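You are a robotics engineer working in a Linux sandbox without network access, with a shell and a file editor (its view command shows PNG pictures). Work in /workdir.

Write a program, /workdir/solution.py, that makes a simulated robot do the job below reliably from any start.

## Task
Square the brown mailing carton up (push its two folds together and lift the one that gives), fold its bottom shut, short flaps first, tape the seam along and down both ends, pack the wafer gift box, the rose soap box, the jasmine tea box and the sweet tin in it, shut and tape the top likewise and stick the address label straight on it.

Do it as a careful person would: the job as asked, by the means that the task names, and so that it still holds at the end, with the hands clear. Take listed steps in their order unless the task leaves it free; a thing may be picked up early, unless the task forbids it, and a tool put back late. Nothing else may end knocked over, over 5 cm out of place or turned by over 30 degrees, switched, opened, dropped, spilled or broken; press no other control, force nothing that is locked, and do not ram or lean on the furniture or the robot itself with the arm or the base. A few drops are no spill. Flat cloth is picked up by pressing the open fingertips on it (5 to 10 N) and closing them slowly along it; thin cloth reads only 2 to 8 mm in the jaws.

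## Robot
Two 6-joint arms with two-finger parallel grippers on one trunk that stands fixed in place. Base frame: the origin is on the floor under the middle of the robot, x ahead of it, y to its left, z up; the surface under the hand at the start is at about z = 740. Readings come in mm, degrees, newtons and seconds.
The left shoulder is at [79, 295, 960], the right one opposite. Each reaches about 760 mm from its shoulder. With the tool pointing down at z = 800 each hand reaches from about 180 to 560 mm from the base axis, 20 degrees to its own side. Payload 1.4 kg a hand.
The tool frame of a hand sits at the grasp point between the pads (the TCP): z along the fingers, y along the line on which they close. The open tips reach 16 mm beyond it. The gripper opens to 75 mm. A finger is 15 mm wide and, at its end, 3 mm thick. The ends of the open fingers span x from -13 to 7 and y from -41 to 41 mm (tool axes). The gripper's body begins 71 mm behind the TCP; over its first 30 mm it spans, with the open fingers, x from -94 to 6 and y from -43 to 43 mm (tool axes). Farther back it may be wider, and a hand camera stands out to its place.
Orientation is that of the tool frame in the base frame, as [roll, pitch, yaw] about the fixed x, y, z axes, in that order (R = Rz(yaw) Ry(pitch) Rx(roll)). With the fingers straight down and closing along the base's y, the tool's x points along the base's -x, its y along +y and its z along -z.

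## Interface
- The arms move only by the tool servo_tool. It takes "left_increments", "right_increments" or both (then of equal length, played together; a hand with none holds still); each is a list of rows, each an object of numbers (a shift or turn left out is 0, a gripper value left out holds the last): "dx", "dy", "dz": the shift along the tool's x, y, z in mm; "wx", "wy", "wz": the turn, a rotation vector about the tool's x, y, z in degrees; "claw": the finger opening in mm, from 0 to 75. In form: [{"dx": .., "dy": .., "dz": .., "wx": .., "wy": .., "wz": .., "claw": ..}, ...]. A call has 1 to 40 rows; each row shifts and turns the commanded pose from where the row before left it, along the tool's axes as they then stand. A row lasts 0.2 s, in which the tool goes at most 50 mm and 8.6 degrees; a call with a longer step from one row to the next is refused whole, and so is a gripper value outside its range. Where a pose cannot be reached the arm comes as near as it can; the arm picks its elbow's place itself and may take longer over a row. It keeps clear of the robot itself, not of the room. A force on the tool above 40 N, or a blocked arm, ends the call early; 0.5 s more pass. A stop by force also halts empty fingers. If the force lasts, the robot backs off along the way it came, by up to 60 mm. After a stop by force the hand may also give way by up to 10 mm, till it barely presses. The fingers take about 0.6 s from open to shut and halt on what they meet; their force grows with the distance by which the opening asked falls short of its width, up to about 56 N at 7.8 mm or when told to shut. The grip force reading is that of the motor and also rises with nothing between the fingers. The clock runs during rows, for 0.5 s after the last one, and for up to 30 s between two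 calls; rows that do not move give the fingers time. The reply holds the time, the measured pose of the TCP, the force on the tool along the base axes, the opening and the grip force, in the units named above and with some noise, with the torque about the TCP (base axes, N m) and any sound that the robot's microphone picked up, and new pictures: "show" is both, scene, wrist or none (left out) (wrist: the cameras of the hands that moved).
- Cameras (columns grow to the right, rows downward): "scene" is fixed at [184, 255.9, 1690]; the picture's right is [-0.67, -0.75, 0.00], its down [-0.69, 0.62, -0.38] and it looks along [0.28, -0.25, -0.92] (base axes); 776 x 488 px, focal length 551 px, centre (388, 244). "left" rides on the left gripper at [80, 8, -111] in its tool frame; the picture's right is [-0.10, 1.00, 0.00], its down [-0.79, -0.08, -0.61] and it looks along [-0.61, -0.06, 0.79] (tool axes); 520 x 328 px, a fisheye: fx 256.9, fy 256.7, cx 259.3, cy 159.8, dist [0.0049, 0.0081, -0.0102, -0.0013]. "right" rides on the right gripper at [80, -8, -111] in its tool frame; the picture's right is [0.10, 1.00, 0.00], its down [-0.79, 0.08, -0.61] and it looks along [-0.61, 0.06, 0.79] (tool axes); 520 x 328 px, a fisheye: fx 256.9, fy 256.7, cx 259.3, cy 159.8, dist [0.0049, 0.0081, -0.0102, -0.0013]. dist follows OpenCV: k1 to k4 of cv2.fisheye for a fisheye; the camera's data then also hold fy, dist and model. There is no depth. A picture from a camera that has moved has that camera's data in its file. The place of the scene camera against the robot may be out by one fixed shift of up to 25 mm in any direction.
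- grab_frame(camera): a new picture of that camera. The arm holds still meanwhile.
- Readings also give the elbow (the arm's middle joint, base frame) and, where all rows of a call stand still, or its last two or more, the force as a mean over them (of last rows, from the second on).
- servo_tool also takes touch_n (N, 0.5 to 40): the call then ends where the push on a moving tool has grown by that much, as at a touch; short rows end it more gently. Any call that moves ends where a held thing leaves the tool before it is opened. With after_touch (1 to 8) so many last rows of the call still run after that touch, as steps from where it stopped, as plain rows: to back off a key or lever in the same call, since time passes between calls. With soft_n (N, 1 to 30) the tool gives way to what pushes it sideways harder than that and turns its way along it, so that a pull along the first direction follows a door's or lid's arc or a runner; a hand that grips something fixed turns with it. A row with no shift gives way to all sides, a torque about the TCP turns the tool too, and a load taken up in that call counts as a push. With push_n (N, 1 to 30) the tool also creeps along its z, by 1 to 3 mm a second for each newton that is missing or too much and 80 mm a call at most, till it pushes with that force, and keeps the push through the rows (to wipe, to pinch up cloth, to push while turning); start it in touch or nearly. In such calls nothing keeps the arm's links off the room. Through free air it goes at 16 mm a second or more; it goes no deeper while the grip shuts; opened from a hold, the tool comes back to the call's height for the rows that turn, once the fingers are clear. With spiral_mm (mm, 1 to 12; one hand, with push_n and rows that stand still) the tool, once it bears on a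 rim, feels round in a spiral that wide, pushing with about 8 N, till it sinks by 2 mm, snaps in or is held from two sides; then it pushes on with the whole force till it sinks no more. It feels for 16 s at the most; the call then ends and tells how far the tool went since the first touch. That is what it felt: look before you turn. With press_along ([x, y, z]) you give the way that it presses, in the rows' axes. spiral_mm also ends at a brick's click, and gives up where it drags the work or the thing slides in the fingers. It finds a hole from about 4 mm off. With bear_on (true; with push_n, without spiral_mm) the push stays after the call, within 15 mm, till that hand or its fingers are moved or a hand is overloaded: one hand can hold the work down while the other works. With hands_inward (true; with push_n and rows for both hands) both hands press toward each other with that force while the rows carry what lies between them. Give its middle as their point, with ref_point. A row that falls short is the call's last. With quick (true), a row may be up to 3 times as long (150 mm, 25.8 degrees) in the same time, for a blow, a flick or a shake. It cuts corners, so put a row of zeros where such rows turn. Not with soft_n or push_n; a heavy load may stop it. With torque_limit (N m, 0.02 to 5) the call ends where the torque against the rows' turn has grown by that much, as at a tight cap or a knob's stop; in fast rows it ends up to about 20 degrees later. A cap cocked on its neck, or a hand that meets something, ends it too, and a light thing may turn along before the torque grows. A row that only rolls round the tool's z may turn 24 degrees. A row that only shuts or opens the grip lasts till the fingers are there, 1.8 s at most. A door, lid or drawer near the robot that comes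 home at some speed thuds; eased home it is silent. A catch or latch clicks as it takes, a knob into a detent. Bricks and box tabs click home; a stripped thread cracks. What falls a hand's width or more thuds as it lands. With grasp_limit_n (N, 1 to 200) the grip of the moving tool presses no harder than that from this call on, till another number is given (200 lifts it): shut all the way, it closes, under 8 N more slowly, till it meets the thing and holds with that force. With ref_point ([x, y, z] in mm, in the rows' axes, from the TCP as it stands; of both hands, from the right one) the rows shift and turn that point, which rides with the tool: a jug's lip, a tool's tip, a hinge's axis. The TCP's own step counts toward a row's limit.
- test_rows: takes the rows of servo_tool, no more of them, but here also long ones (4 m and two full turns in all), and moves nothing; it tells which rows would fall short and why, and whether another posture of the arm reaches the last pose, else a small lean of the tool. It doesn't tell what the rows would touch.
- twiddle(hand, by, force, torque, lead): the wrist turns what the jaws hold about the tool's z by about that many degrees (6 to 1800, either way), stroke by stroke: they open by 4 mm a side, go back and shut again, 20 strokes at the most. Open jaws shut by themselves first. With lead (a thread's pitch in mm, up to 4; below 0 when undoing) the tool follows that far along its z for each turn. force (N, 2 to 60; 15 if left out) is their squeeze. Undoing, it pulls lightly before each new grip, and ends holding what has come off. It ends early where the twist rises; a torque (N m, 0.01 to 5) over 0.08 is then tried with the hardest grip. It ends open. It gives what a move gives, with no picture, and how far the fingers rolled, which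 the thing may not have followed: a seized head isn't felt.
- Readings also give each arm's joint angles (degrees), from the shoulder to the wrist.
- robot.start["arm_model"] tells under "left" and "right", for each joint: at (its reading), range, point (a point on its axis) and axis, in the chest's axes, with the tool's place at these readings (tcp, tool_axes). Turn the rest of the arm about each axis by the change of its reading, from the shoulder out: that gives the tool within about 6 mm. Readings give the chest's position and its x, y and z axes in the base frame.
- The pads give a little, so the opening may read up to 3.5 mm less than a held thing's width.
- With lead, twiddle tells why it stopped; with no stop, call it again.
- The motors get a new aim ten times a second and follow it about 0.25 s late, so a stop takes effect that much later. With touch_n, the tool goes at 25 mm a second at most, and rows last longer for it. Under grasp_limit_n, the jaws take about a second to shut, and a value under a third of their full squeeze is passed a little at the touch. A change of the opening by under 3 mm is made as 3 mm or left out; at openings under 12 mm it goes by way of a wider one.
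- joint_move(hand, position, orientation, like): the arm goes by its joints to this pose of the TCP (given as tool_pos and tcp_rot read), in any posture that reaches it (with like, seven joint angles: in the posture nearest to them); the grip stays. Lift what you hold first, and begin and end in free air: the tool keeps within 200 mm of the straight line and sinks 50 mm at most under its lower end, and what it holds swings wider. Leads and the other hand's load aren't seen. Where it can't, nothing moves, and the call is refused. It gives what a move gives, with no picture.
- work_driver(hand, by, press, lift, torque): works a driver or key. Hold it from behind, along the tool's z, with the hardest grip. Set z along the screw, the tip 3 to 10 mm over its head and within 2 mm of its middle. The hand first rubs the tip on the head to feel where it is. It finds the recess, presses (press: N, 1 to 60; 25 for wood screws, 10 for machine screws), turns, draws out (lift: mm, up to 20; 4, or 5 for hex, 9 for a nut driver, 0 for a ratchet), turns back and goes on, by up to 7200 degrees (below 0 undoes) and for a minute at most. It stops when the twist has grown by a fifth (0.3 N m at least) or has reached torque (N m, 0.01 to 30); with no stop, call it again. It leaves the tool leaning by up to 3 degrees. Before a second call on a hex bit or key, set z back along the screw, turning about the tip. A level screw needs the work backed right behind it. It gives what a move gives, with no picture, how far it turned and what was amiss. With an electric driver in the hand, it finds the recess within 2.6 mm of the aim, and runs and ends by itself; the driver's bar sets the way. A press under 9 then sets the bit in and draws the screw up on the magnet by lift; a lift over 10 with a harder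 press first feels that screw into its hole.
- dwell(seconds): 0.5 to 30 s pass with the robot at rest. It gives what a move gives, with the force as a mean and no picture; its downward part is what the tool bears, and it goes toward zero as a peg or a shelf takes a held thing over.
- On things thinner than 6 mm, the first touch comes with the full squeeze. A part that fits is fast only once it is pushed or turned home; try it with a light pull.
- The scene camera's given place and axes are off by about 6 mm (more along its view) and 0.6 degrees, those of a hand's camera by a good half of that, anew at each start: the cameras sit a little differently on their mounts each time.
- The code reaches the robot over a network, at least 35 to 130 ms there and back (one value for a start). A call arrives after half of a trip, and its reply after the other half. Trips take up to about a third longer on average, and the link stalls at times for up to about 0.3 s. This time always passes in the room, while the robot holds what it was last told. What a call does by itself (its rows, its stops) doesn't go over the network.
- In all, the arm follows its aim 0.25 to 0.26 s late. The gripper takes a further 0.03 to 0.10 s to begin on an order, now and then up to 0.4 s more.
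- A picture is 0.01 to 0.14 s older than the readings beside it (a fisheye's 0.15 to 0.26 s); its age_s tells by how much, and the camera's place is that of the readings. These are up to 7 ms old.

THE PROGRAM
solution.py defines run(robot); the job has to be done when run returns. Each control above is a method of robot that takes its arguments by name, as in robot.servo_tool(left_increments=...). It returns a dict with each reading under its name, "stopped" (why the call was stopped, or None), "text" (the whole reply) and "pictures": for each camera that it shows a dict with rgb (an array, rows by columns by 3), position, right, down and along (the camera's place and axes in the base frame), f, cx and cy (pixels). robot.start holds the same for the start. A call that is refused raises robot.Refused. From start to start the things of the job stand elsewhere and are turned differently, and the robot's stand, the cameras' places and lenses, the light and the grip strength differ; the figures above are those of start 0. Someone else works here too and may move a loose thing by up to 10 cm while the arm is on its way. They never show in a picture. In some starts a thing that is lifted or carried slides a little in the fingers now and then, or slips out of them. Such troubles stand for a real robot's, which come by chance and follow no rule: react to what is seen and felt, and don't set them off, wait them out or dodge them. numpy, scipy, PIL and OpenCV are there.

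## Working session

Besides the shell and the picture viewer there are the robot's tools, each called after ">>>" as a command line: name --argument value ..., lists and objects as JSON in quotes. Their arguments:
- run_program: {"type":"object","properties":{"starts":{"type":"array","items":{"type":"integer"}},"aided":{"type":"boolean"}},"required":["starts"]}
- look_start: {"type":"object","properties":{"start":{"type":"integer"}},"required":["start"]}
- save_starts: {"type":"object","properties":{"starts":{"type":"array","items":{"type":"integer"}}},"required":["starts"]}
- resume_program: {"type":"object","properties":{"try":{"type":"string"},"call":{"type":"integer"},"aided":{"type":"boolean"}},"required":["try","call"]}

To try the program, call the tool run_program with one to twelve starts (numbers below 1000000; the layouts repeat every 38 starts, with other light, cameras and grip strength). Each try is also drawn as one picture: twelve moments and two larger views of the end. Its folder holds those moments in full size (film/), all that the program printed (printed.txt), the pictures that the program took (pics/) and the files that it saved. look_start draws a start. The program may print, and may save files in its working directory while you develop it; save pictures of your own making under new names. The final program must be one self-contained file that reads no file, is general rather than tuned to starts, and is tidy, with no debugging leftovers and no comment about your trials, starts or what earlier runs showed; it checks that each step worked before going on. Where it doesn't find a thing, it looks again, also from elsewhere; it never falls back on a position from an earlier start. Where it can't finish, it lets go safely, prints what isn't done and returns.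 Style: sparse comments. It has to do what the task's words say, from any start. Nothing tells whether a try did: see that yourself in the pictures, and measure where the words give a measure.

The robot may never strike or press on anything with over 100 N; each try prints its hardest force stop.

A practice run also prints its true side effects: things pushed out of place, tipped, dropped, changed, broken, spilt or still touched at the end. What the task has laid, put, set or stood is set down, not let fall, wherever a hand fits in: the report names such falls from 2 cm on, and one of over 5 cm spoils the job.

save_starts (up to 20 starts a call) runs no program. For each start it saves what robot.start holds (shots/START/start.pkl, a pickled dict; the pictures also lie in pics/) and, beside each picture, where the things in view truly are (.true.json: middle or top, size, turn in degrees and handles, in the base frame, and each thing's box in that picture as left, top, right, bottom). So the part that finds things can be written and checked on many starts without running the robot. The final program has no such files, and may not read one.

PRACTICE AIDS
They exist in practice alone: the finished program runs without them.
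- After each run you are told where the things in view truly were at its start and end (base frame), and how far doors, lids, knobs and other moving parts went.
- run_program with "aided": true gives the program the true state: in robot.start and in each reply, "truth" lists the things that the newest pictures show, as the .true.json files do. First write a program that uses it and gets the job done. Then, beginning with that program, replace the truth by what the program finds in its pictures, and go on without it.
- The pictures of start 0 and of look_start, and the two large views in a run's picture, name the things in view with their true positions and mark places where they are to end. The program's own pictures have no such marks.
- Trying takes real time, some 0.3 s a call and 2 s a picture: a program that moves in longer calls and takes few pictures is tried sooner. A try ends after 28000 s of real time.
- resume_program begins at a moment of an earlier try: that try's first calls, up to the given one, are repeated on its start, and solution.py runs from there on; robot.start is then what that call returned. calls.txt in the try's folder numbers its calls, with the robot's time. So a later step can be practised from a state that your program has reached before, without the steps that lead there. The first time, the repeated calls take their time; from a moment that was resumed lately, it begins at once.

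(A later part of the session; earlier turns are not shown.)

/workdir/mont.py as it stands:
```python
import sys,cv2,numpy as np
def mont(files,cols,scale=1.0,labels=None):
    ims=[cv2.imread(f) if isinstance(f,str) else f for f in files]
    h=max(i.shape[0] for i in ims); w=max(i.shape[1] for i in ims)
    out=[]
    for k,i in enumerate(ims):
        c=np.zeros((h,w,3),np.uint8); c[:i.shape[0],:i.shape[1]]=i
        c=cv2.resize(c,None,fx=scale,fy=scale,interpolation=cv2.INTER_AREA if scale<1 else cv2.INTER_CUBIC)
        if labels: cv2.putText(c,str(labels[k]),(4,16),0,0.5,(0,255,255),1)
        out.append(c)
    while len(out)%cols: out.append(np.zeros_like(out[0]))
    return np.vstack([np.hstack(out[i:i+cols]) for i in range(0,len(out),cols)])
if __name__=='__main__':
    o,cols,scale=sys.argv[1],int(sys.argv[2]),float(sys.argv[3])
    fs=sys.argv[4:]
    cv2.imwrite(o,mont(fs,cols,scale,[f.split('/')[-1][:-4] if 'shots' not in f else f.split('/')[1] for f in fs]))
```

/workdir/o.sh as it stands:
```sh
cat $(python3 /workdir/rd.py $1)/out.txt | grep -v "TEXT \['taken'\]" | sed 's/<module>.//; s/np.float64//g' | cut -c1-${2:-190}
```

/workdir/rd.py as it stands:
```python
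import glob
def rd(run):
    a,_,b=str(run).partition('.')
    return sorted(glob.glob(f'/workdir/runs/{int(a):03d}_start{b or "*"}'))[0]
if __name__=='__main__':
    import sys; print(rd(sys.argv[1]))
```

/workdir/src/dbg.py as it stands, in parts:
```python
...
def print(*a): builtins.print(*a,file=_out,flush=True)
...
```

```bash
cd /workdir && cat src/cam.py src/shapes.py src/eyes.py
```

```text
# ---------------------------------------------------------------- pictures

# Hue and its tolerance in degrees, range of saturation, range of brightness.
COLOURS = {"card": (31, 11, 0.27, 0.85, 0.1, 2), "tape": (29, 11, 0.58, 2, 0.12, 2),
           "table": (115, 38, 0.12, 0.5, 0.12, 2), "red": (5, 11, 0.42, 2, 0.15, 2),
           "yellow": (54, 11, 0.45, 2, 0.15, 2), "pink": (-20, 30, 0.09, 0.5, 0.2, 2),
           "teal": (170, 22, 0.2, 2, 0.1, 2), "white": (0, 999, -1, 0.16, 0.55, 2),
           "paper": (0, 999, -1, 0.19, 0.55, 2), "grey": (0, 999, -1, 0.17, -1, 0.5),
           "dark": (0, 999, -1, 2, -1, 0.33), "black": (0, 999, -1, 2, -1, 0.25)}


class View:
    """A picture with its camera; T takes camera axes (right, down, along) to the base frame."""

    def __init__(self, pic, gain=1.0):
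        self.rgb = np.float32(pic["rgb"] * (gain / 255))
        u, _, vt = np.linalg.svd(np.column_stack([pic["right"], pic["down"], pic["along"]]))
        self.T = self.given = pose(pic["position"], u @ vt)
        self.f = vec(pic["f"], pic.get("fy", pic["f"]))
        self.c = vec(pic["cx"], pic["cy"])
        self.k = np.array(pic["dist"], float) if pic.get("model") == "fisheye" else None
        self.h, self.w = self.rgb.shape[:2]
        self.hsv = cv2.cvtColor(cv2.GaussianBlur(self.rgb, (0, 0), 0.7), cv2.COLOR_RGB2HSV)
        self.clear = np.ones((self.h, self.w), np.float32)
        if self.k is not None:
            self.clear[norm(np.indices((self.w, self.h)).T - self.c) > 272] = 0
        self.maps = {}

    def bent(self, t):
        k, t2 = self.k, t * t
        return t * (1 + t2 * (k[0] + t2 * (k[1] + t2 * (k[2] + t2 * k[3]))))

    def pixels(self, c):
        if self.k is None:
            return c[..., :2] / np.maximum(c[..., 2:], 1e-3) * self.f + self.c
        r = np.maximum(np.hypot(c[..., 0], c[..., 1]), 1e-9)
        t = np.arctan2(r, c[..., 2])
        d = self.bent(np.minimum(t, 1.3)) + np.maximum(t - 1.3, 0)
        return c[..., :2] * (d / r)[..., None] * self.f + self.c

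    def project(self, p):
        return self.pixels(apply(inv(self.T), p))

    def rays(self, px):
        n = (np.asarray(px, float) - self.c) / self.f
        if self.k is None:
            return unit(np.concatenate([n, np.ones(n.shape[:-1] + (1,))], -1))
        grid = np.linspace(0, 1.35, 400)
        t = np.interp(norm(n), self.bent(grid), grid)[..., None]
        return np.concatenate([unit(n) * np.sin(t), np.cos(t)], -1)

    def likeness(self, colour):
        if colour not in self.maps:
            hue, spread, s_low, s_high, v_low, v_high = COLOURS[colour]
            h, s, v = np.moveaxis(self.hsv, -1, 0)
            inside = [(spread - np.abs(wrap(h - hue))) / 6, (s - s_low) / 0.06, (s_high - s) / 0.06,
                      (v - v_low) / 0.06, (v_high - v) / 0.06]
            self.maps[colour] = np.float32(np.clip(np.min(inside, 0) + 0.5, 0, 1))
        return self.maps[colour]

    def hide(self, points):
        hull = cv2.convexHull(np.int32(np.clip(self.project(points), -3000, 3000)))
        cv2.fillConvexPoly(self.clear, hull, 0)

    def hide_part(self, part):
        rays = self.rays(np.indices((self.w // 4, self.h // 4)).T * 4 + 1.5) @ self.T[:3, :3].T
        self.clear *= cv2.resize(np.float32(np.isinf(part.hit(self.T[:3, 3], rays))), (self.w, self.h))

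    def hide_balls(self, middles, radii):
        for p, r in zip(apply(inv(self.T), middles), radii):
            if p[2] > 0.3 * norm(p):
                at = np.clip(self.pixels(p), -3000, 3000)
                cv2.circle(self.clear, (int(at[0]), int(at[1])), int(self.f[0] * (r + 5) / max(p[2], r)), 0, -1)

    def evidence(self, colour, points):
        """From 1 where the points show the colour to -0.5 where they do not; 0 where they are hidden."""
        px = self.project(points)
        return (1.5 * sample(self.likeness(colour), px) - 0.5) * sample(self.clear, px)


def sample(image, px):
    flat = np.float32(np.clip(px, -9, 3000)).reshape(-1, 2)
    padded = np.resize(flat, (len(flat) // 512 + 1, 512, 2))
    values = cv2.remap(image, padded, None, cv2.INTER_LINEAR).reshape((-1,) + image.shape[2:])
    return values[:len(flat)].reshape(px.shape[:-1] + image.shape[2:])


class Prism:
    """A convex part of a thing: an outline in its own x-y plane, drawn out along z."""

    def __init__(self, outline, low, high, colour, rings=(0, 1), uprights=True, only=None):
        outline, n = np.array(outline, float), len(outline)
        ring = [np.c_[outline, np.full(n, z)] for z in (low, high)]
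        sides = unit(np.cross(np.roll(ring[0], -1, 0) - ring[0], UP))
        self.colour, self.corners = colour, np.vstack(ring)
        self.normals = np.vstack([sides, -UP, UP])
        self.offsets = np.r_[(sides * ring[0]).sum(1), -low, high]
        edges = [(ring[k][i], ring[k][(i + 1) % n], (i, n + k)) for k in rings for i in only or range(n)]
        edges += [(ring[0][i], ring[1][i], ((i - 1) % n, i)) for i in range(n * uprights)]
        points = [(a + (b - a) * (i + 0.5) / count, unit(b - a), faces) for a, b, faces in edges
                  for count in [int(norm(b - a) / 8 + 0.3)] for i in range(count)]
        self.points, self.tangents, self.faces = (np.array([p[k] for p in points]) for k in range(3))

    def hit(self, origin, rays):
        """How far the rays, in the part's own axes, go before they enter it."""
        rate, room = rays @ self.normals.T, self.offsets - self.normals @ origin
        t = room / np.where(np.abs(rate) < 1e-9, 1e-9, rate)
        enter, leave = np.where(rate < 0, t, 0).max(-1), np.where(rate >= 0, t, 1e9).min(-1)
        return np.where(enter < leave, enter, np.inf)


def slab(low, high, colour, **edges):
    (a, b, c), (x, y, z) = low, high
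    return Prism([(a, b), (x, b), (x, y), (a, y)], c, z, colour, **edges)


def drum(middle, radius, low, high, colour, **edges):
    turn = np.linspace(0, 360, int(radius * 0.6) + 3, endpoint=False)
    return Prism(np.c_[cos(turn), sin(turn)] * radius + middle[:2], low, high, colour, **edges)


def visible_edges(view, parts, poses, others=()):
    """Points on the edges that the view shows: part, point and tangent in its axes, ray, way out, on the outline."""
    to_camera, found = inv(view.T) @ poses, []
    for i, (part, T) in enumerate(zip(parts, to_camera)):
        if len(part.points):
            front = (part.normals @ inv(T)[:3, 3] > part.offsets)[part.faces].sum(1)
            sharp = part.normals[part.faces].prod(1).sum(1) < 0.5
            k = (front == 1) | (front == 2) & sharp
            p = apply(T, part.points[k])
            out = unit(np.cross(part.tangents[k] @ T[:3, :3].T, p))
            out *= np.where(out @ apply(T, part.corners.mean(0)) > 0, -1, 1)[:, None]
            found.append((np.full(k.sum(), i), part.points[k], part.tangents[k], p, out, front[k] == 1))
    index, points, tangents, p, out, outline = map(np.concatenate, zip(*found))
    beside, keep = unit(unit(p) + out * 1.5 / view.f[0]), p[:, 2] > 0.3 * norm(p)
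    colours = np.array([part.colour for part in parts])[index]
    for i, (part, T) in enumerate([*zip(parts, poses), *others]):
        C = inv(T) @ view.T
        depth = np.where(index == i, np.inf, part.hit(C[:3, 3], beside @ C[:3, :3].T))
        keep &= depth > norm(p) + 8
        outline &= np.isinf(depth) | (colours != part.colour)
    return [a[keep] for a in (index, points, tangents, unit(p), out, outline, colours)]


def find_edges(view, parts, poses, reach, others=()):
    """Looks for the model's edges within reach pixels: by colour from afar, by contrast from near."""
    index, points, tangents, rays, out, outline, colours = visible_edges(view, parts, poses, others)
    step = 0.5 if reach < 4 else 1.0
    s = np.arange(-reach - 3, reach + 3.01, step)
    px = view.pixels(rays[:, None] + out[:, None] * s[:, None] / view.f[0])
    like = np.zeros(px.shape[:2])
    for colour in set(colours):
        like[colours == colour] = sample(view.likeness(colour), px[colours == colour])
    k = int(3 / step)
    clear = ndimage.minimum_filter1d(sample(view.clear, px), 2 * k + 1)[:, k:-k] > 0.9
    s, rows = s[k:-k], np.arange(len(px))
    if reach < 4:
        rgb = sum(sample(view.rgb, view.pixels(rays[:, None] + (out[:, None] * np.r_[s[0] - 1, s[0] - 0.5, s, s[-1] + 0.5, s[-1] + 1][:, None]
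                                                                + np.cross(rays, out)[:, None] * a) / view.f[0])) for a in (-1.5, 0, 1.5)) / 3
        change = rgb[:, 4:] - rgb[:, :-4]
        strength = norm(change - 0.6 * change.mean(-1, keepdims=True)) / (rgb.mean((1, 2))[:, None] + 0.1) * 8
        score = strength * clear * (like[:, 1:1 - 2 * k] > 0.3) * (1 - 0.5 * (s / reach) ** 2)
    else:
        smooth = ndimage.uniform_filter1d(like, 3)
        strength = smooth[:, 1:-5] - smooth[:, 5:-1]
        score = strength * clear * outline[:, None] * (1 - 0.35 * np.abs(s / reach))
    peak = np.clip(score.argmax(1), 1, len(s) - 2)
    peak = np.clip(peak - 1 + np.stack([strength[rows, peak + d] for d in (-1, 0, 1)]).argmax(0), 1, len(s) - 2)
    a, b, c = (strength[rows, peak + d] for d in (-1, 0, 1))
    offset = s[peak] + step * np.clip((a - c) / np.minimum(2 * (a - 2 * b + c), -1e-6), -1, 1)
    good = (score.max(1) > 0.45) & (b >= np.maximum(a, c))
    seen = unit(rays + out * offset[:, None] / view.f[0])
    expected = int((clear[:, len(s) // 2] & (outline | good)).sum())
    return (index[good], points[good], tangents[good], seen[good] * view.f[0]), expected


def edge_errors(edges, to_camera):
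    index, points, tangents, seen = edges
    T = to_camera[index]
    p = np.einsum("nij,nj->ni", T[:, :3, :3], points) + T[:, :3, 3]
    return (unit(np.cross(np.einsum("nij,nj->ni", T[:, :3, :3], tangents), p)) * seen).sum(1)


def softened(errors, scale):
    return np.sign(errors) * np.sqrt(np.log1p((errors / scale) ** 2))


def fit(views, parts, place, start, leeway, reaches=(14, 8, 5, 3, 2), cameras=None, others=()):
    """Varies the numbers that place the parts, and perhaps the cameras, till the edges lie on those in the pictures.
    Gives the numbers, the count of edge points that agree, and their share of those that should show."""
    start, leeway = vec(*start), vec(*leeway)
    u = np.zeros(len(start))
    cameras = cameras or (lambda x: [v.T for v in views])

    def errors(u):
        x = start + u * leeway
        poses = place(x)
        return np.concatenate([edge_errors(e, inv(T) @ poses) for e, T in zip(edges, cameras(x))])

    for reach in reaches:
        poses = place(start + u * leeway)
        edges, expected = zip(*[find_edges(v, parts, poses, reach, others) for v in views])
        u = least_squares(lambda u: np.r_[softened(errors(u), 0.2 + reach / 4), 2 * u], u, max_nfev=4).x
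        for v, T in zip(views, cameras(start + u * leeway)):
            v.T = T
    agree = int((np.abs(errors(u)) < max(1.3, reaches[-1] / 2)).sum())
    fit.last = edges, errors(u)
    return start + u * leeway, agree, agree / max(sum(expected), 1)


# ---------------------------------------------------------------- the things
# A carton's frame lies on the table under its middle: x away from the robot, y to the left along the seam.

HALF_W, HALF_L, WALL, FLAP, BOARD = 75.0, 105.0, 101.0, 76.5, 3.8
OUT_W, OUT_L = HALF_W + BOARD, HALF_L + BOARD
HALF_TUBE = WALL / 2 + FLAP
RIM = {"bottom": FLAP + WALL, "top": BOARD / 2 + WALL}
ROLLER, ROLL, HANDLE = vec(141, -51, 30), vec(36.5, 7.3, 30), vec(-52, -21, 30)
GOODS = {"wafer gift box": (110, 50, 34, "yellow"), "rose soap box": (80, 52, 30, "pink"),
         "jasmine tea box": (75, 50, 38, "teal"), "sweet tin": (52, 52, 35, "red")}
TOP_ONLY = dict(rings=(1,), uprights=False)
SHELF = slab((-55, -395, 872), (180, 395, 897), "grey")


class Shape:
    """A thing's parts, and how its angles arrange them in its frame."""

    def __init__(self, parts, arrange=None, angles=(), leeway=(), yaws=(-90, 90), doubt=400, probes=None):
        self.parts, self.angles, self.leeway, self.yaws, self.doubt = parts, vec(*angles), leeway, yaws, doubt
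        self.arrange = arrange or (lambda angles: pose(np.zeros((len(parts), 3))))
        corners = [apply(T, part.corners) for part, T in zip(parts, self.arrange(self.angles))]
        self.outline = cv2.convexHull(np.float32(np.vstack(corners)[:, :2]))[:, 0]
        rng = np.random.default_rng(0)
        count = 40 // len(parts) + 1
        inner = [(part.colour, 0.9 * rng.dirichlet(np.full(len(c), 1.5 / len(c)), count) @ c + 0.1 * c.mean(0))
                 for part, c in zip(parts, corners)]
        ways = rz(np.arange(0, 360, 22.5))[:, :, 0]
        reach = [next(r for r in range(0, 400, 4) if cv2.pointPolygonTest(
            self.outline, tuple(map(float, self.outline.mean(0) + r * way[:2])), True) < -12) for way in ways]
        self.probes = probes or inner + [("table", vec(*self.outline.mean(0), 0) + ways * np.c_[reach])]

    def blocks(self, T):
        return [block(T @ P, part.corners.min(0), part.corners.max(0))
                for part, P in zip(self.parts, self.arrange(self.angles))]


def carton_panels(shear, upper, lower):
    """Poses of the walls (far, left, near, right) and their flaps, about the middle of the upright tube."""
    poses = []
    for i in range(4):
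        middle = vec(0, HALF_L, 0) if i % 2 else HALF_W * vec(cos(shear), sin(shear), 0)
        wall = pose(middle * (1 if i < 2 else -1), rz(90 * i + shear * (i % 2))) @ pose((BOARD / 2, 0, 0))
        hinge = UP * (WALL / 2 - BOARD * (i % 2))
        poses += [wall, wall @ pose(hinge, ry(-upper[i])), wall @ pose(-hinge, rx(180) @ ry(-lower))]
    return np.array(poses)


def carton_shape(end, flaps=(0, 0, 0, 0), leeway=(0.01,) * 5, shear=0):
    """The carton with its bottom or its top end up, or lying with its open end toward the robot."""
    parts = []
    for half, short in [(HALF_L, 0), (HALF_W, BOARD)] * 2:
        parts += [slab((-BOARD / 2, -half, short - WALL / 2), (BOARD / 2, half, WALL / 2 - short), "card")]
        parts += [slab((-BOARD / 2, 2 - half, 0), (BOARD / 2, half - 2, FLAP - short / 3), "card")] * 2

    def arrange(a):
        if end in RIM:
            return raised(carton_panels(a[0], a[1:], 90 * (end == "top")), RIM[end] - WALL / 2)
        body = pose((0, HALF_W * sin(a[0]), BOARD + HALF_W * cos(a[0])), ry(-90))
        return body @ carton_panels(a[0], a[1:], 90 * (end == "tipped"))

    shape = Shape(parts, arrange, (shear, *flaps), leeway)
    shape.rim = RIM.get(end)
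    return shape


def good_shape(x, y, z, colour):
    if x == y:
        return Shape([drum((0, 0), x / 2, 0, z, colour)], yaws=(0, 1))
    return Shape([slab((-x / 2, -y / 2, 0), (x / 2, y / 2, z), colour)])


def leaflet_shape():
    sheet, across = pose((-96, 0, 2), ry(28)), range(-200, 201, 25)
    margin = [(0, y, 14) for y in across] + list(product([0], (-203, 203), range(40, 290, 40)))
    table = [(-110, y, 0) for y in across] + list(product((-90, -70, -50), (-228, 228), [0]))
    drawings = list(product([0], (-148, -135, -122, -13, 0, 13, 122, 135, 148), (45, 130, 215)))
    return Shape([slab((0, -210, 0), (1, 210, 297), "paper")], lambda a: sheet[None], doubt=20000,
                 probes=[("paper", apply(sheet, margin)), ("table", vec(*table)), ("card", apply(sheet, drawings))])


SHAPES = {
    "flat carton": Shape([slab((-127, -255, 9), (127, -45, 12.9), "card", **TOP_ONLY),
                          slab((-122, -150, 0), (122, 0, BOARD), "card", **TOP_ONLY),
                          slab((-127, -105, 0), (127, 105, 4.5), "card", **TOP_ONLY)],
                         lambda a: np.array([pose(), pose((0, 105, 3.5), rx(-2)), pose()]), yaws=(-75, 75)),
    "gun": Shape([drum(ROLL, 36, 56, 58, "red", **TOP_ONLY), slab((-152, -32, 16), (-23, -10, 44), "red"),
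                  drum(ROLL, 54, 6.5, 54.5, "tape"), drum(ROLLER, 11.5, 0, 57, "dark")], yaws=(-180, 180)),
    "feeder": Shape([slab((-83.5, -38.5, 75), (31.5, 38.5, 76), "white", **TOP_ONLY),
                     slab((-51, -59, 0), (58, 59, 74.3), "grey")], doubt=3000),
    "leaflet": leaflet_shape(),
    **{name: good_shape(*size) for name, size in GOODS.items()}}


def finger_shape():
    """Straight stretches of the open fingers' outline as the hand's own camera sees it."""
    plates = [Prism(outline, -0.1, 0, "black", uprights=False, only=(0,)) for outline in (
        [(-35.5, 0), (-54.6, -30), (0, -30)], [(64.9, -42), (52.3, -12), (38, -42)], [(48.6, -2), (45.8, 14), (38, -2)])]
    poses = np.array([pose((0, 41.5, 0), rx(90))] + [pose((0, 0, 0), rz(90) @ rx(90))] * 2)
    return plates * 2, np.vstack([poses, np.diag([1, -1, 1, 1]) @ poses])


# ---------------------------------------------------------------- seeing

class Eyes:
    """Finds the things in the pictures, and learns from them how the cameras and the arms are truly set."""

    def __init__(self, robot, arms):
        self.robot, self.arms = robot, arms
        self.gain = dict.fromkeys(("scene", *HANDS), np.ones(3))
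        self.askew = dict.fromkeys(("scene", *HANDS), pose())
        self.places, self.shapes = {}, dict(SHAPES)

    def view(self, camera, reading=None):
        reading = reading or self.arms.reading
        if camera not in reading["pictures"]:
            reading["pictures"][camera] = self.robot.grab_frame(camera=camera)["pictures"][camera]
        view = View(reading["pictures"][camera], self.gain[camera])
        view.camera = camera
        if camera in HANDS:
            view.motors = solve(camera, read_pose(reading, camera))[0]
            view.given = inv(read_pose(reading, camera)) @ view.given
        view.T = self.camera_pose(view)
        view.hide_part(SHELF)
        for hand in HANDS:
            T, half = self.arms.at(hand, reading), reading[hand + "_opening"] / 2
            if hand != camera:
                view.hide_balls(*self.arms.balls(hand, solve(hand, T)[0], 2 * half))
                continue
            finger = [*product((-16, 5), (half, half + 8), (17,)), *product((-90, 0), (half, half + 30), (-45, -72))]
            for corners in (finger, finger * vec(1, -1, 1), list(product((-94, 0), (-47, 0, 47), (-63, -150)))):
                view.hide(apply(T, corners))
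            if self.arms.load[hand]:
                balls = self.arms.load[hand]["balls"]
                view.hide_balls(apply(T, balls[:, :3]), balls[:, 3])
        return view

    def camera_pose(self, view):
        holder = self.arms.truly(view.camera, view.motors) if view.camera in HANDS else pose()
        return holder @ view.given @ self.askew[view.camera]

    def others(self, name):
        return [(part, T @ P) for other, T in self.places.items() if other != name for shape in [self.shapes[other]]
                for part, P in zip(shape.parts, shape.arrange(shape.angles))]

    def refine(self, name, views, guess, reaches=(14, 8, 5, 3, 2)):
        shape = self.shapes[name]

        def frame(x):
            return guess @ pose((x[0], x[1], 0), rz(x[2]))

        x, count, share = fit(views, shape.parts, lambda x: frame(x) @ shape.arrange(x[3:]), (0, 0, 0, *shape.angles),
                              (30, 30, np.ptp(shape.yaws) / 8, *shape.leeway), reaches, others=self.others(name))
        colour = self.colour_score(name, views, frame(x)[None])[0]
        return dict(T=frame(x), angles=x[3:], count=count, colour=colour, share=share * np.clip(min(count / 24, colour / 15), 0, 1))

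    def colour_score(self, name, views, poses, thinning=1):
        return sum(view.evidence(colour, points[::thinning] @ poses[:, :3, :3].transpose(0, 2, 1) + poses[:, None, :3, 3]).sum(1)
                   for view in views for colour, points in self.shapes[name].probes)

    def candidates(self, name, views, near, spread):
        """The poses at which the thing's colours fit the pictures best."""
        shape = self.shapes[name]
        step = max(7, np.ptp(shape.outline, axis=0).min() / 12)
        colour, points = shape.probes[0]
        middle = points.mean(0) * (1, 1, 0)
        grid = np.mgrid[-spread:spread:step, -spread:spread:step, 0:1].reshape(3, -1).T + apply(near, middle)
        grid = grid[(grid[:, 0] > 0) & (grid[:, 0] < 1100)]
        ring = rz(vec(0, 90, 180, 270)) @ vec(1.6 * step, 0, points[:, 2].mean())
        score = sum(view.evidence(colour, grid[:, None] + ring).sum(1) for view in views)
        yaws = np.arange(*shape.yaws, min(12, 3000 / np.ptp(shape.outline, axis=0).max())) + heading(near) * (name == "carton")
        poses = (pose(grid[np.argsort(-score)[:shape.doubt], None], rz(yaws)) @ pose(-middle)).reshape(-1, 4, 4)
        for thinning, keep in ((5, 1500), (1, 400)):
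            poses = poses[np.argsort(-self.colour_score(name, views, poses, thinning))[:keep]]
        picked = []
        for T in poses:
            if len(picked) < 6 and all(np.any(np.greater(apart(T, P), (3 * step, 30))) for P in picked):
                picked.append(T)
        return picked

    def locate(self, name, views, guess=None):
        """Tries the guess first, then its surroundings; with no guess, the whole table."""
        def starts():
            if guess is not None:
                yield guess
            yield from self.candidates(name, views, *((placed(550, 0, 0), 720) if guess is None else (guess, 140)))

        tries = []
        for T in starts():
            tries.append(self.refine(name, views, T))
            if tries[-1]["share"] > 0.7:
                break
        found = max(tries, key=lambda t: t["share"] ** 2 * t["count"])
        print('  ',name,[(t['count'],round(float(t['share']),2),int(t['colour'])) for t in tries])
        if found["share"] < 0.42:
            return None
        self.places[name], self.shapes[name].angles = found["T"], found["angles"]
        return found

    def learn_mounts(self, readings):
        parts, poses = finger_shape()
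        for hand in HANDS:
            views = [View(r["pictures"][hand]) for r in readings]
            given = inv(read_pose(readings[0], hand)) @ views[0].T
            for view in views:
                view.T = given
            x = fit(views, parts, lambda x: poses, (0, 0, 0), (4, 4, 4), cameras=lambda x: [given @ pose(x)] * len(views))[0]
            self.askew[hand] = pose(x)

    def learn_colours(self, views):
        """Balances each camera so that the flat carton has the same brown in all of them."""
        points = apply(self.places["flat carton"], list(product(range(-100, 101, 20), range(-230, 81, 20), [10])))
        for camera in self.gain:
            seen = np.vstack([sample(v.rgb, v.project(points))[v.evidence("card", points) > 0.3]
                              for v in views if v.camera == camera])
            if len(seen) > 10:
                gain = self.gain[camera] * vec(0.72, 0.564, 0.396) / np.median(seen, 0)
                self.gain[camera] = np.clip(gain / gain.mean(), 0.85, 1.15) * np.clip(gain.mean(), 0.8, 1.8)

    def learn_flaws(self, views, reaches):
        """Fits the joints' zero errors, the cameras' errors and the things' places to all the views at once.
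        The tool is known to be read well where it stood at the start."""
        names, askew, places = list(self.places), dict(self.askew), dict(self.places)
        flaws = self.arms.flaws
        home = {h: solve(h, read_pose(self.robot.start, h))[0] for h in HANDS}

        def cameras(x):
            self.askew["scene"] = pose(x[:3], turned(x[3:6]))
            for hand, v in zip(HANDS, x[6:36].reshape(2, 15)):
                self.askew[hand] = pose(askew[hand][:3, 3], turned(v[:3]))
                flaws[hand] = pose((0, 0, 0), turned(v[3:6])), v[9:]
                miss = (self.arms.truly(hand, home[hand]) - chain(hand, home[hand])[0])[:3, 3]
                flaws[hand] = shifted(flaws[hand][0], v[6:9] - miss), v[9:]
            return [self.camera_pose(view) for view in views]

        def place(x):
            for name, v in zip(names, x[36:].reshape(-1, 3)):
                self.places[name] = places[name] @ pose((v[0], v[1], 0), rz(v[2]))
            return np.vstack([self.places[n] @ self.shapes[n].arrange(self.shapes[n].angles) for n in names])

        usual = [0, 0, 0, 0, -0.7, 0, 2, 0, 1, 0, 0.5, 0, 0, 0, 0]
        leeway = [0.5, 0.5, 0.5, 0.5, 1, 0.1, 5, 5, 5, 0.5, 1.3, 1.3, 6, 1.3, 7]
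        x, _, share = fit(views, [p for n in names for p in self.shapes[n].parts], place,
                          [0] * 6 + usual * 2 + [0, 0, 0] * len(names),
                          [20] * 3 + [1] * 3 + leeway * 2 + [60, 60, 10] * len(names), reaches, cameras)
        cameras(x)
        place(x)
        return share

    def table_outline(self, views):
        grid = np.moveaxis(np.mgrid[0:1100:5, -800:800:5, TABLE:TABLE + 1][..., 0], 0, -1)
        votes = sum(view.evidence("table", grid) for view in views)
        patches, _ = ndimage.label(ndimage.binary_opening(votes > 0.5, iterations=3))
        sizes = np.bincount(patches.ravel())
        green = grid[(patches > 0) & (sizes[patches] > 0.1 * sizes[1:].max())]
        covered = apply(self.places["flat carton"], list(product((-110, 110), (-240, 90), [0])))
        return cv2.convexHull(np.float32(np.vstack([green, covered])[:, :2]))[:, 0]
```

```bash
cd /workdir && for s in 6 0; do ./o.sh 48.$s | grep -v "^    T" | tail -22 | head -12; done; cat dry.py; ls runs/048* ; ls runs/048_start35/pics | tail
```

```text
#82 tack/travel r t 182.8 [ 454 -157 1196] e [-5  5 26] F [ 1.2 -0.5 -2.8] op 22.0
#86 tack/roll r t 186.3 [ 450 -157 1143] e [ 9 12 74] F [0.6 0.7 3.7] op 22.0
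  TEXT ['heard: rip']
#88 tack/roll r t 188.9 [ 426  -88 1144] e [ 9 14 75] F [-0.4 -2.3  0.2] op 22.0
  TEXT ['heard: rip, rip']
#89 cut/roll r t 191.9 [ 482 -249 1038] e [-5 -5 49] F [-0.2 -3.   3. ] op 22.0
#90 cut/roll r t 194.3 [ 452 -154 1192] e [-5  4 30] F [-2.2 -0.8 -7.3] op 22.0
Traceback (most recent call last):
  File "solution.py", line 1659, in run
    try: main(j)
         ~~~~^^^
  File "solution.py", line 1693, in main
#86 tack/roll r t 178.8 [ 427 -153 1145] e [ 7  7 75] F [ 1.1 -0.3  3.1] op 21.8
  TEXT ['heard: rip']
#88 tack/roll r t 181.2 [ 406  -87 1145] e [ 8  5 74] F [-0.5 -2.2  2.2] op 21.8
  TEXT ['heard: rip']
#89 cut/roll r t 184.1 [ 467 -242 1037] e [ 0 -8 48] F [-0.1 -3.   2.1] op 21.8
  TEXT ['heard: rip']
#90 cut/roll r t 186.5 [ 430 -150 1188] e [-7 -2 25] F [-0.6  0.3 -6.8] op 21.8
Traceback (most recent call last):
  File "solution.py", line 1659, in run
    try: main(j)
         ~~~~^^^
  File "solution.py", line 1693, in main
import sys,pickle,io,json,re,numpy as np
LAY=pickle.load(open('layouts.pkl','rb'))
src=open('solution.py').read().replace("_out=open('out.txt','w')","import io; _out=io.StringIO()").replace("pickle.dump(P.log,open('log.pkl','wb'))","pass")
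for a in('flat - span() < 21','runs < 3'): src=src.replace(a,'False')
def dry(s,spot=None):
    ns={}; exec(compile(src,'solution.py','exec'),ns); lay=dict(LAY[s%38]); table=lay.pop('table')
    class Fake:
        Refused=type('Refused',(Exception,),{})
        def __init__(f):
            f.start=dict(pickle.load(open(f'shots/{s%38}/start.pkl','rb')))
            if ns['STATE']: f.start=pickle.loads(ns['base64'].b64decode(ns['STATE']))['reading']
            f.o=dict(f.start,stopped=None,text='',pictures={},heard='rip '*9+'snap'); f.T={h:ns['read_pose'](f.o,h) for h in('left','right')}
        def servo_tool(f,**k):
            for h in f.T:
                rows=k.get(h+'_increments',[]); worst=99
                for r in rows:
                    d=[r['dx'],r['dy'],r['dz']]; w=[r['wx'],r['wy'],r['wz']]
                    assert np.linalg.norm(d)<=50 and np.linalg.norm(w)<=8.6,(d,w)
                    f.T[h]=f.T[h]@ns['pose'](d,ns['turned'](w)); worst=min(worst,ns['solve'](h,f.T[h])[1])
                    if 'claw' in r:
                        fr=sys._getframe(); wd=0
                        while fr and not wd: wd=fr.f_locals.get('width',0) if fr.f_code.co_name=='pick' else 0; fr=fr.f_back
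                        f.o[h+'_opening']=r['claw'] or wd or 3
                if rows: n=len(rows)
                if worst<-1: ns['print']('DRY out of reach',h,round(worst,1),len(ns['P'].log))
                f.o[h+'_tool_pos']=f.T[h][:3,3]; f.o[h+'_tcp_rot']=ns['Rotation'].from_matrix(f.T[h][:3,:3]).as_euler('xyz',degrees=True)
            f.o['t']=round(f.o['t']+n*.2+.6,1)
            return dict(f.o)
        def grab_frame(f,**k): return dict(f.o)
        dwell=grab_frame
    def stock(j,r): j.eyes.places.update(lay); j.table=table
    ns['Bench'].take_stock=stock
    ns['Bench'].glance=lambda j,n,c=0,guess=None:dict(T=j.eyes.places[n],angles=j.eyes.shapes[n].angles,share=1,count=100)
    if spot: ns['Folder'].find_spot=lambda j:setattr(j,'spot',ns['placed'](*spot))
    if 'DRY' in ns: ns['DRY'](ns)
    ns['run'](Fake()); j=ns['P'].job
    return ns['_out'].getvalue()+'spot %s'%(None if j.spot is None else j.spot[:2,3])
if __name__=='__main__':
    if len(sys.argv)==2:
        t=dry(int(sys.argv[1])).split('\n')
        print('\n'.join(l[:200] for l in t if not l.startswith('#'))); print([l for l in t if l.startswith('#')][-1:])
    else:
        for s in sys.argv[1:]:
            t=dry(int(s)).split('\n')
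            print(s,t[-1],'steps',sum(l.startswith('===') for l in t)-1,'|',*[re.sub(r'\s+',' ',l)[:110]+' |' for l in t if re.search(r'^DRY|^Trouble|Error|^      ease',l)][-4:],flush=True)
runs/048_start0:
calls.txt
film
film.png
log.pkl
out.txt
pics
printed.txt
solution.py

runs/048_start35:
calls.txt
film
film.png
log.pkl
out.txt
pics
printed.txt
solution.py

runs/048_start6:
calls.txt
film
film.png
log.pkl
out.txt
pics
printed.txt
solution.py
095_right.json
095_right.png
103_scene.json
103_scene.png
104_left.json
104_left.png
105_right.json
105_right.png
107_scene.json
107_scene.png
```

```bash
cd /workdir && ls runs/048_start35/pics | tail -12; ls runs/048_start35/film; cat crop.py; python3 crop.py 48.35 2 1 104_left 105_right 107_scene:200,60,720,388
```

```text
094_scene.json
094_scene.png
095_right.json
095_right.png
103_scene.json
103_scene.png
104_left.json
104_left.png
105_right.json
105_right.png
107_scene.json
107_scene.png
00_0s.png
01_30s.png
02_43s.png
03_57s.png
04_68s.png
05_82s.png
06_100s.png
07_122s.png
08_143s.png
09_159s.png
10_183s.png
11_194s.png
import sys,glob,cv2
from mont import mont
# crop.py run cols scale name[:x0,y0,x1,y1]...
from rd import rd
d=rd(sys.argv[1])
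ims=[];L=[];box=None
for a in sys.argv[4:]:
    n,_,b=a.partition(':')
    if b: box=[int(x) for x in b.split(',')]
    for f in sorted(glob.glob(d+'/pics/*'+n+'*.png')):
        i=cv2.imread(f)
        if box: i=i[box[1]:box[3],box[0]:box[2]]
        ims.append(i);L.append(f.split('/')[-1][:-4])
m=mont(ims,int(sys.argv[2]),float(sys.argv[3]),L); print(m.shape); cv2.imwrite('v/a.png',m)
(656, 1040, 3)
```

View /workdir/v/a.png

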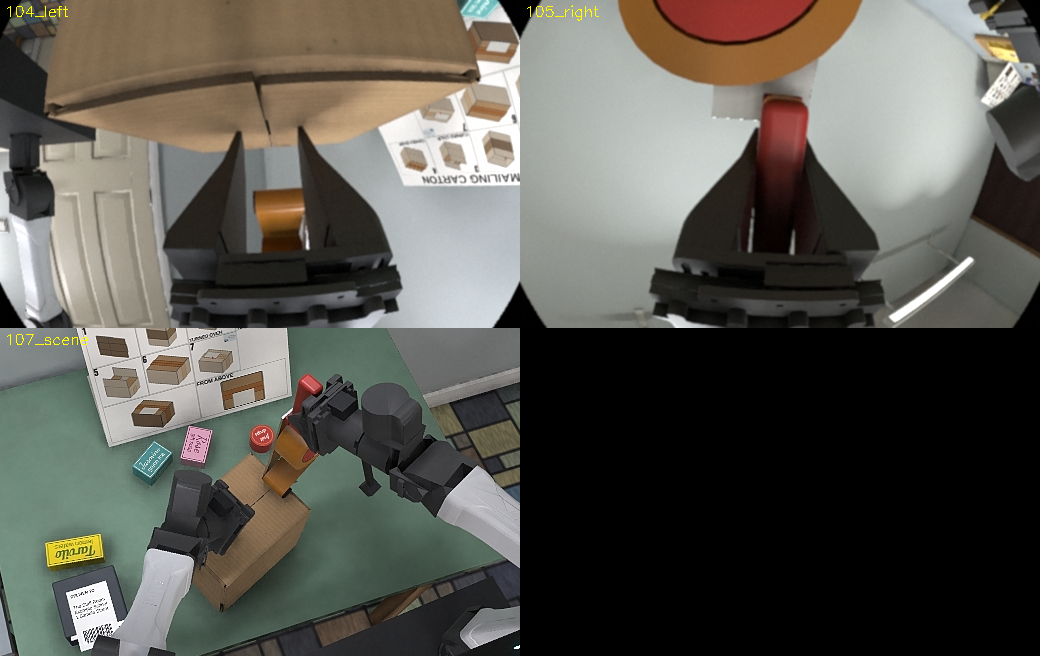

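```bash
cd /workdir && python3 -c "
import cv2,glob
from mont import mont
ims=[]
for s in (35,6,0):
    f=sorted(glob.glob(f'runs/048_start{s}/film/*.png'))[-1]; i=cv2.imread(f); print(i.shape); ims.append(i)
cv2.imwrite('v/a.png',mont(ims,2,0.7,['35','6','0']))
"; cat runs/048_start35/printed.txt | tail -30; tail -5 runs/048_start35/calls.txt | cut -c1-400
```

```text
(400, 640, 3)
(400, 640, 3)
(400, 640, 3)
85 186.3 s servo_tool
86 186.4 s grab_frame
87 188.9 s servo_tool
88 192.1 s servo_tool
89 194.3 s servo_tool
```

View /workdir/v/a.png

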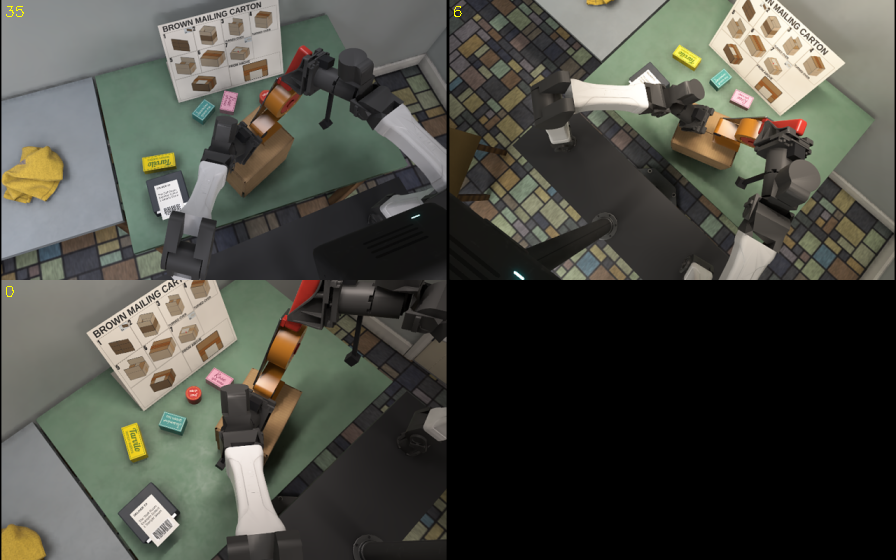

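```bash
cd /workdir && ./o.sh 48.0 | sed -n '/=== 5/,/Traceback/p' | cut -c1-170; ls runs/048_start0/pics | tail -12; python3 crop.py 48.0 3 0.7 $(ls runs/048_start0/pics/*png | tail -6 | xargs -n1 basename | sed 's/.png//')
```

```text
=== 5 fold_short ['bottom'] done at call 60
#61 park/travel l t 128.1 [292 419 986] e [ 2 -1  1] F [-2.9 -2.5 -2.3] op 75.0
#62 park/travel r t 130.5 [ 278 -434  984] e [-12 -14  -1] F [ 0.6 -0.3  0.2] op 75.0
    T fbf=0 ftf=1 lbf=86 lw=88 rbf=87 rtf=0 rw=88 c [325 -67 866] -71.0 90; c inside [397 -42 911] -71.0 ; red tape [ 518 -344  769] 50.0 0;
    T fbf=0 ftf=1 lbf=86 lw=88 rbf=87 rtf=0 rw=88 c [325 -67 866] -71.0 90; c inside [397 -42 911] -71.0 ; red tape [ 518 -344  769] 50.0 0;
    T fbf=0 ftf=1 lbf=86 lw=88 rbf=87 rtf=0 rw=88 c [325 -67 866] -71.0 90; c inside [397 -42 911] -71.0 ; red tape [ 518 -344  769] 50.0 0;
   carton [(1038, 0.9, 140)]
   chose fold the long flaps 10.4 0 (1, 0.0s)
#66 fold_long/travel l t 134.0 [ 458   18 1038] e [-1 -3  7] F [-0.8  0.1  1.1] op 50.1
#67 fold_long/travel r t 137.8 [ 334 -101 1034] e [-2  1  2] F [3.  0.7 0.3] op 50.1
#68 steps/fold_long l t 139.2 [457  16 994] e [-3 -5  7] F [ 1.  -0.4  1.3] op 50.1
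#68 steps/fold_long r t 139.2 [ 334 -100  993] e [-2  2  6] F [ 1.2 -0.8  1. ] op 50.1
#69 steps/fold_long l t 140.7 [456  15 994] e [-3 -6  7] F [ 2.  -0.4  1.4] op 2.5
#69 steps/fold_long r t 140.7 [345 -95 994] e [-3  3  5] F [-1.8 -0.4 -0.8] op 30.0
#70 steps/fold_long l t 145.7 [394  -5 958] e [-7 -6  7] F [0.5 0.3 3. ] op 2.5
#70 steps/fold_long r t 145.7 [382 -83 940] e [ 5 19 33] F [ 0.6 -0.9  7.9] op 29.7
#71 steps/fold_long l t 148.2 [373 -11 945] e [ 33 -24  49] F [1.9 0.4 5.2] op 31.9
#72 steps/fold_long l t 154.0 [380  -6 936] e [ 36 -46  69] F [-0.7  0.5 12. ] op 31.6
#73 steps/fold_long r t 156.4 [ 412 -159  999] e [-5 -1  0] F [-5.   1.7 -2. ] op 30.0
=== 6 fold_long ['bottom'] done at call 73
#74 pick/travel r t 163.5 [ 497 -397  851] e [-7 -8  6] F [-0.9  1.4 -0.7] op 75.0
    T bbf=90 bw=90 fbf=90 lbf=90 ltf=0 lw=89 rbf=90 rw=89 c [318 -68 866] -71.0 90; c inside [391 -43 911] -71.0 ; red tape [ 518 -344  769] 50.0 0;
    T bbf=90 bw=90 fbf=90 lbf=90 ltf=0 lw=89 rbf=90 rw=89 c [318 -68 866] -71.0 90; c inside [391 -43 911] -71.0 ; red tape [ 518 -344  769] 50.0 0;
   gun [(165, 0.76, 37)]
#77 take_gun/pick r t 164.7 [ 497 -399  816] e [-5 -8  4] F [ 0.5 -0.6  1.3] op 56.0
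#78 pick/settle r t 166.0 [ 495 -400  774] e [-7 -9  4] F [ 0.1 -0.6  0.7] op 56.0
#79 pick/settle r t 167.0 [ 493 -401  770] e [-8 -8  3] F [ 0.  -0.6  1.1] op 56.0
#80 pick/grip r t 168.2 [ 493 -401  770] e [-8 -8  3] F [ 0.1  0.5 -0.2] op 21.8
#81 take_gun/pick r t 169.7 [ 493 -400  827] e [-9 -8 -3] F [-0.9  0.4 -5.6] op 21.8
#82 tack/travel r t 175.4 [ 430 -153 1196] e [-8 -2 26] F [ 2.2  0.3 -2. ] op 21.8
    T bbf=90 bw=90 fbf=90 lbf=90 ltf=0 lw=89 rbf=90 rw=89 c [318 -68 866] -71.0 90; c inside [391 -43 911] -71.0 ; red tape [ 442 -175 1122] -37.0 91;
    T bbf=90 bw=90 fbf=90 lbf=90 ltf=0 lw=89 rbf=90 rw=89 c [318 -68 866] -71.0 90; c inside [391 -43 911] -71.0 ; red tape [ 442 -175 1122] -37.0 91;
    T bbf=90 btf=1 bw=90 fbf=90 lbf=90 ltf=0 lw=89 rbf=90 c [318 -68 866] -71.0 90; c inside [391 -43 911] -71.0 ; red tape [ 442 -175 1122] -37.0 91;
#86 tack/roll r t 178.8 [ 427 -153 1145] e [ 7  7 75] F [ 1.1 -0.3  3.1] op 21.8
  TEXT ['heard: rip']
    T bbf=90 btf=2 bw=90 fbf=90 lbf=90 ltf=0 lw=89 rbf=90 c [320 -67 866] -71.0 90; c inside [392 -43 911] -71.0 ; red tape [ 439 -175 1074] -73.0 90;
#88 tack/roll r t 181.2 [ 406  -87 1145] e [ 8  5 74] F [-0.5 -2.2  2.2] op 21.8
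  TEXT ['heard: rip']
#89 cut/roll r t 184.1 [ 467 -242 1037] e [ 0 -8 48] F [-0.1 -3.   2.1] op 21.8
  TEXT ['heard: rip']
#90 cut/roll r t 186.5 [ 430 -150 1188] e [-7 -2 25] F [-0.6  0.3 -6.8] op 21.8
Traceback (most recent call last):
093_scene.json
093_scene.png
094_right.json
094_right.png
102_scene.json
102_scene.png
103_left.json
103_left.png
104_right.json
104_right.png
106_scene.json
106_scene.png
(684, 1629, 3)
```

View /workdir/v/a.png

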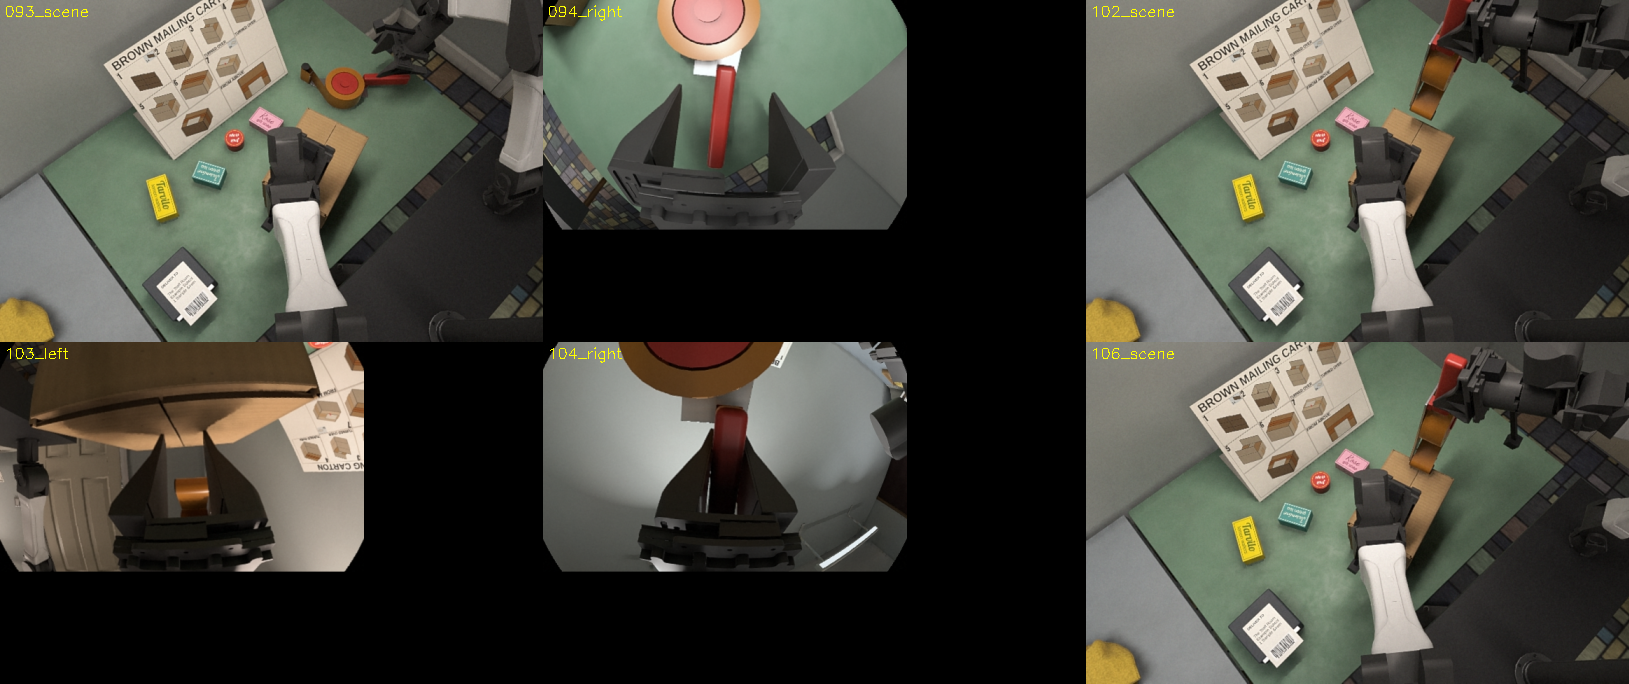

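```bash
cd /workdir && python3 -c "
import cv2,glob
from mont import mont
ims=[]
for s in (35,6,0):
    i=cv2.imread(f'runs/048_start{s}/film.png'); print(i.shape)
for s,(x,y) in ((35,(380,200)),(6,(380,190)),(0,(370,190))):
    f=sorted(glob.glob(f'runs/048_start{s}/film/*.png'))[-1]; i=cv2.imread(f); ims.append(i[y-80:y+80,x-80:x+80])
cv2.imwrite('v/a.png',mont(ims,3,2.2,['35','6','0']))
"; for s in 35 6; do ./o.sh 48.$s | grep "red tape" | tail -4| cut -c60-200; done; ./o.sh 45 | grep -B6 -A3 snap | cut -c1-200
```

```text
(1000, 1280, 3)
(1000, 1280, 3)
(1000, 1280, 3)
 [343 -71 866] -69.0 90; c inside [415 -44 911] -69.0 ; red tape [ 466 -171 1118] -63.0 90;
 [343 -71 866] -69.0 90; c inside [415 -44 911] -69.0 ; red tape [ 466 -171 1118] -63.0 90;
 [343 -71 866] -69.0 90; c inside [415 -44 911] -69.0 ; red tape [ 466 -171 1118] -63.0 90;
 [346 -70 866] -69.0 90; c inside [417 -43 911] -69.0 ; red tape [ 463 -171 1074] -73.0 90;
 [340 -74 866] -70.0 90; c inside [412 -48 911] -70.0 ; red tape [ 467 -177 1123] -27.0 91;
 [340 -74 866] -70.0 90; c inside [412 -48 911] -70.0 ; red tape [ 467 -177 1123] -27.0 91;
 [340 -74 866] -70.0 90; c inside [412 -48 911] -70.0 ; red tape [ 467 -177 1123] -27.0 91;
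 [341 -74 866] -70.0 90; c inside [413 -47 911] -70.0 ; red tape [ 461 -177 1073] -74.0 90;
#85 _run_code/r t 179.3 [ 465 -284 1057] e [ 5  3 34] F [-0.6  0.6  0. ] op 21.8
  TEXT ['heard: rip']
    T bbf=90 btf=0 bw=89 fbf=90 ftf=1 lbf=90 rbf=90 c inside [402 -69 911] -74.0 ;
   roller [ -0.4 -70.6 190. ] read [ -2.9 -67.8 191.2] a 131 axis [-57.3   0.4  -0. ]
#86 _run_code/r t 180.8 [ 471 -303 1031] e [ 5  2 31] F [-0.2  0.6  1.5] op 21.8
  TEXT ['heard: rip, snap']
    T bbf=90 btf=0 bw=89 fbf=90 ftf=1 lbf=90 rbf=90 c inside [402 -69 911] -74.0 ;
   roller [  2.3 -70.9 193. ] read [ -2.3 -69.4 192.3] a 141 axis [-57.3   0.6  -0.1]
#87 _run_code/r t 182.2 [ 474 -314 1011] e [ 5  0 33] F [-0.7 -0.6  2.6] op 21.8
--
    T bbf=90 bw=89 fbf=90 lbf=90 ltf=1 lw=90 rbf=90 c inside [404 -68 911] -74.0 ;
   roller [  2.7  63.8 190.9] read [ -2.1  68.2 190.1] a 68 axis [-57.3  -0.2  -1. ]
#99 _run_code/r t 206.0 [ 365   56 1127] e [ 1 -3 16] F [-1.  -1.2 -1.9] op 21.8
    T bbf=90 bw=89 fbf=90 lbf=90 ltf=1 lw=90 rbf=90 c inside [404 -68 911] -74.0 ;
   roller [  3.1  87.6 190.9] read [ -3.4  92.  190. ] a 68 axis [-57.3  -0.1  -0.9]
#100 _run_code/r t 212.4 [ 418 -122 1247] e [0 3 6] F [ 0.9  1.8 -2.6] op 21.8
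  TEXT ['heard: snap']
    T bbf=90 bw=89 fbf=90 lbf=90 lw=90 rbf=90 c inside [404 -68 911] -74.0 ;
   roller [  5.2 -59.7 305.3] read [  2.  -57.6 305.9] a 78 axis [-57.2   1.6  -1.9]
=== end at call 100
```

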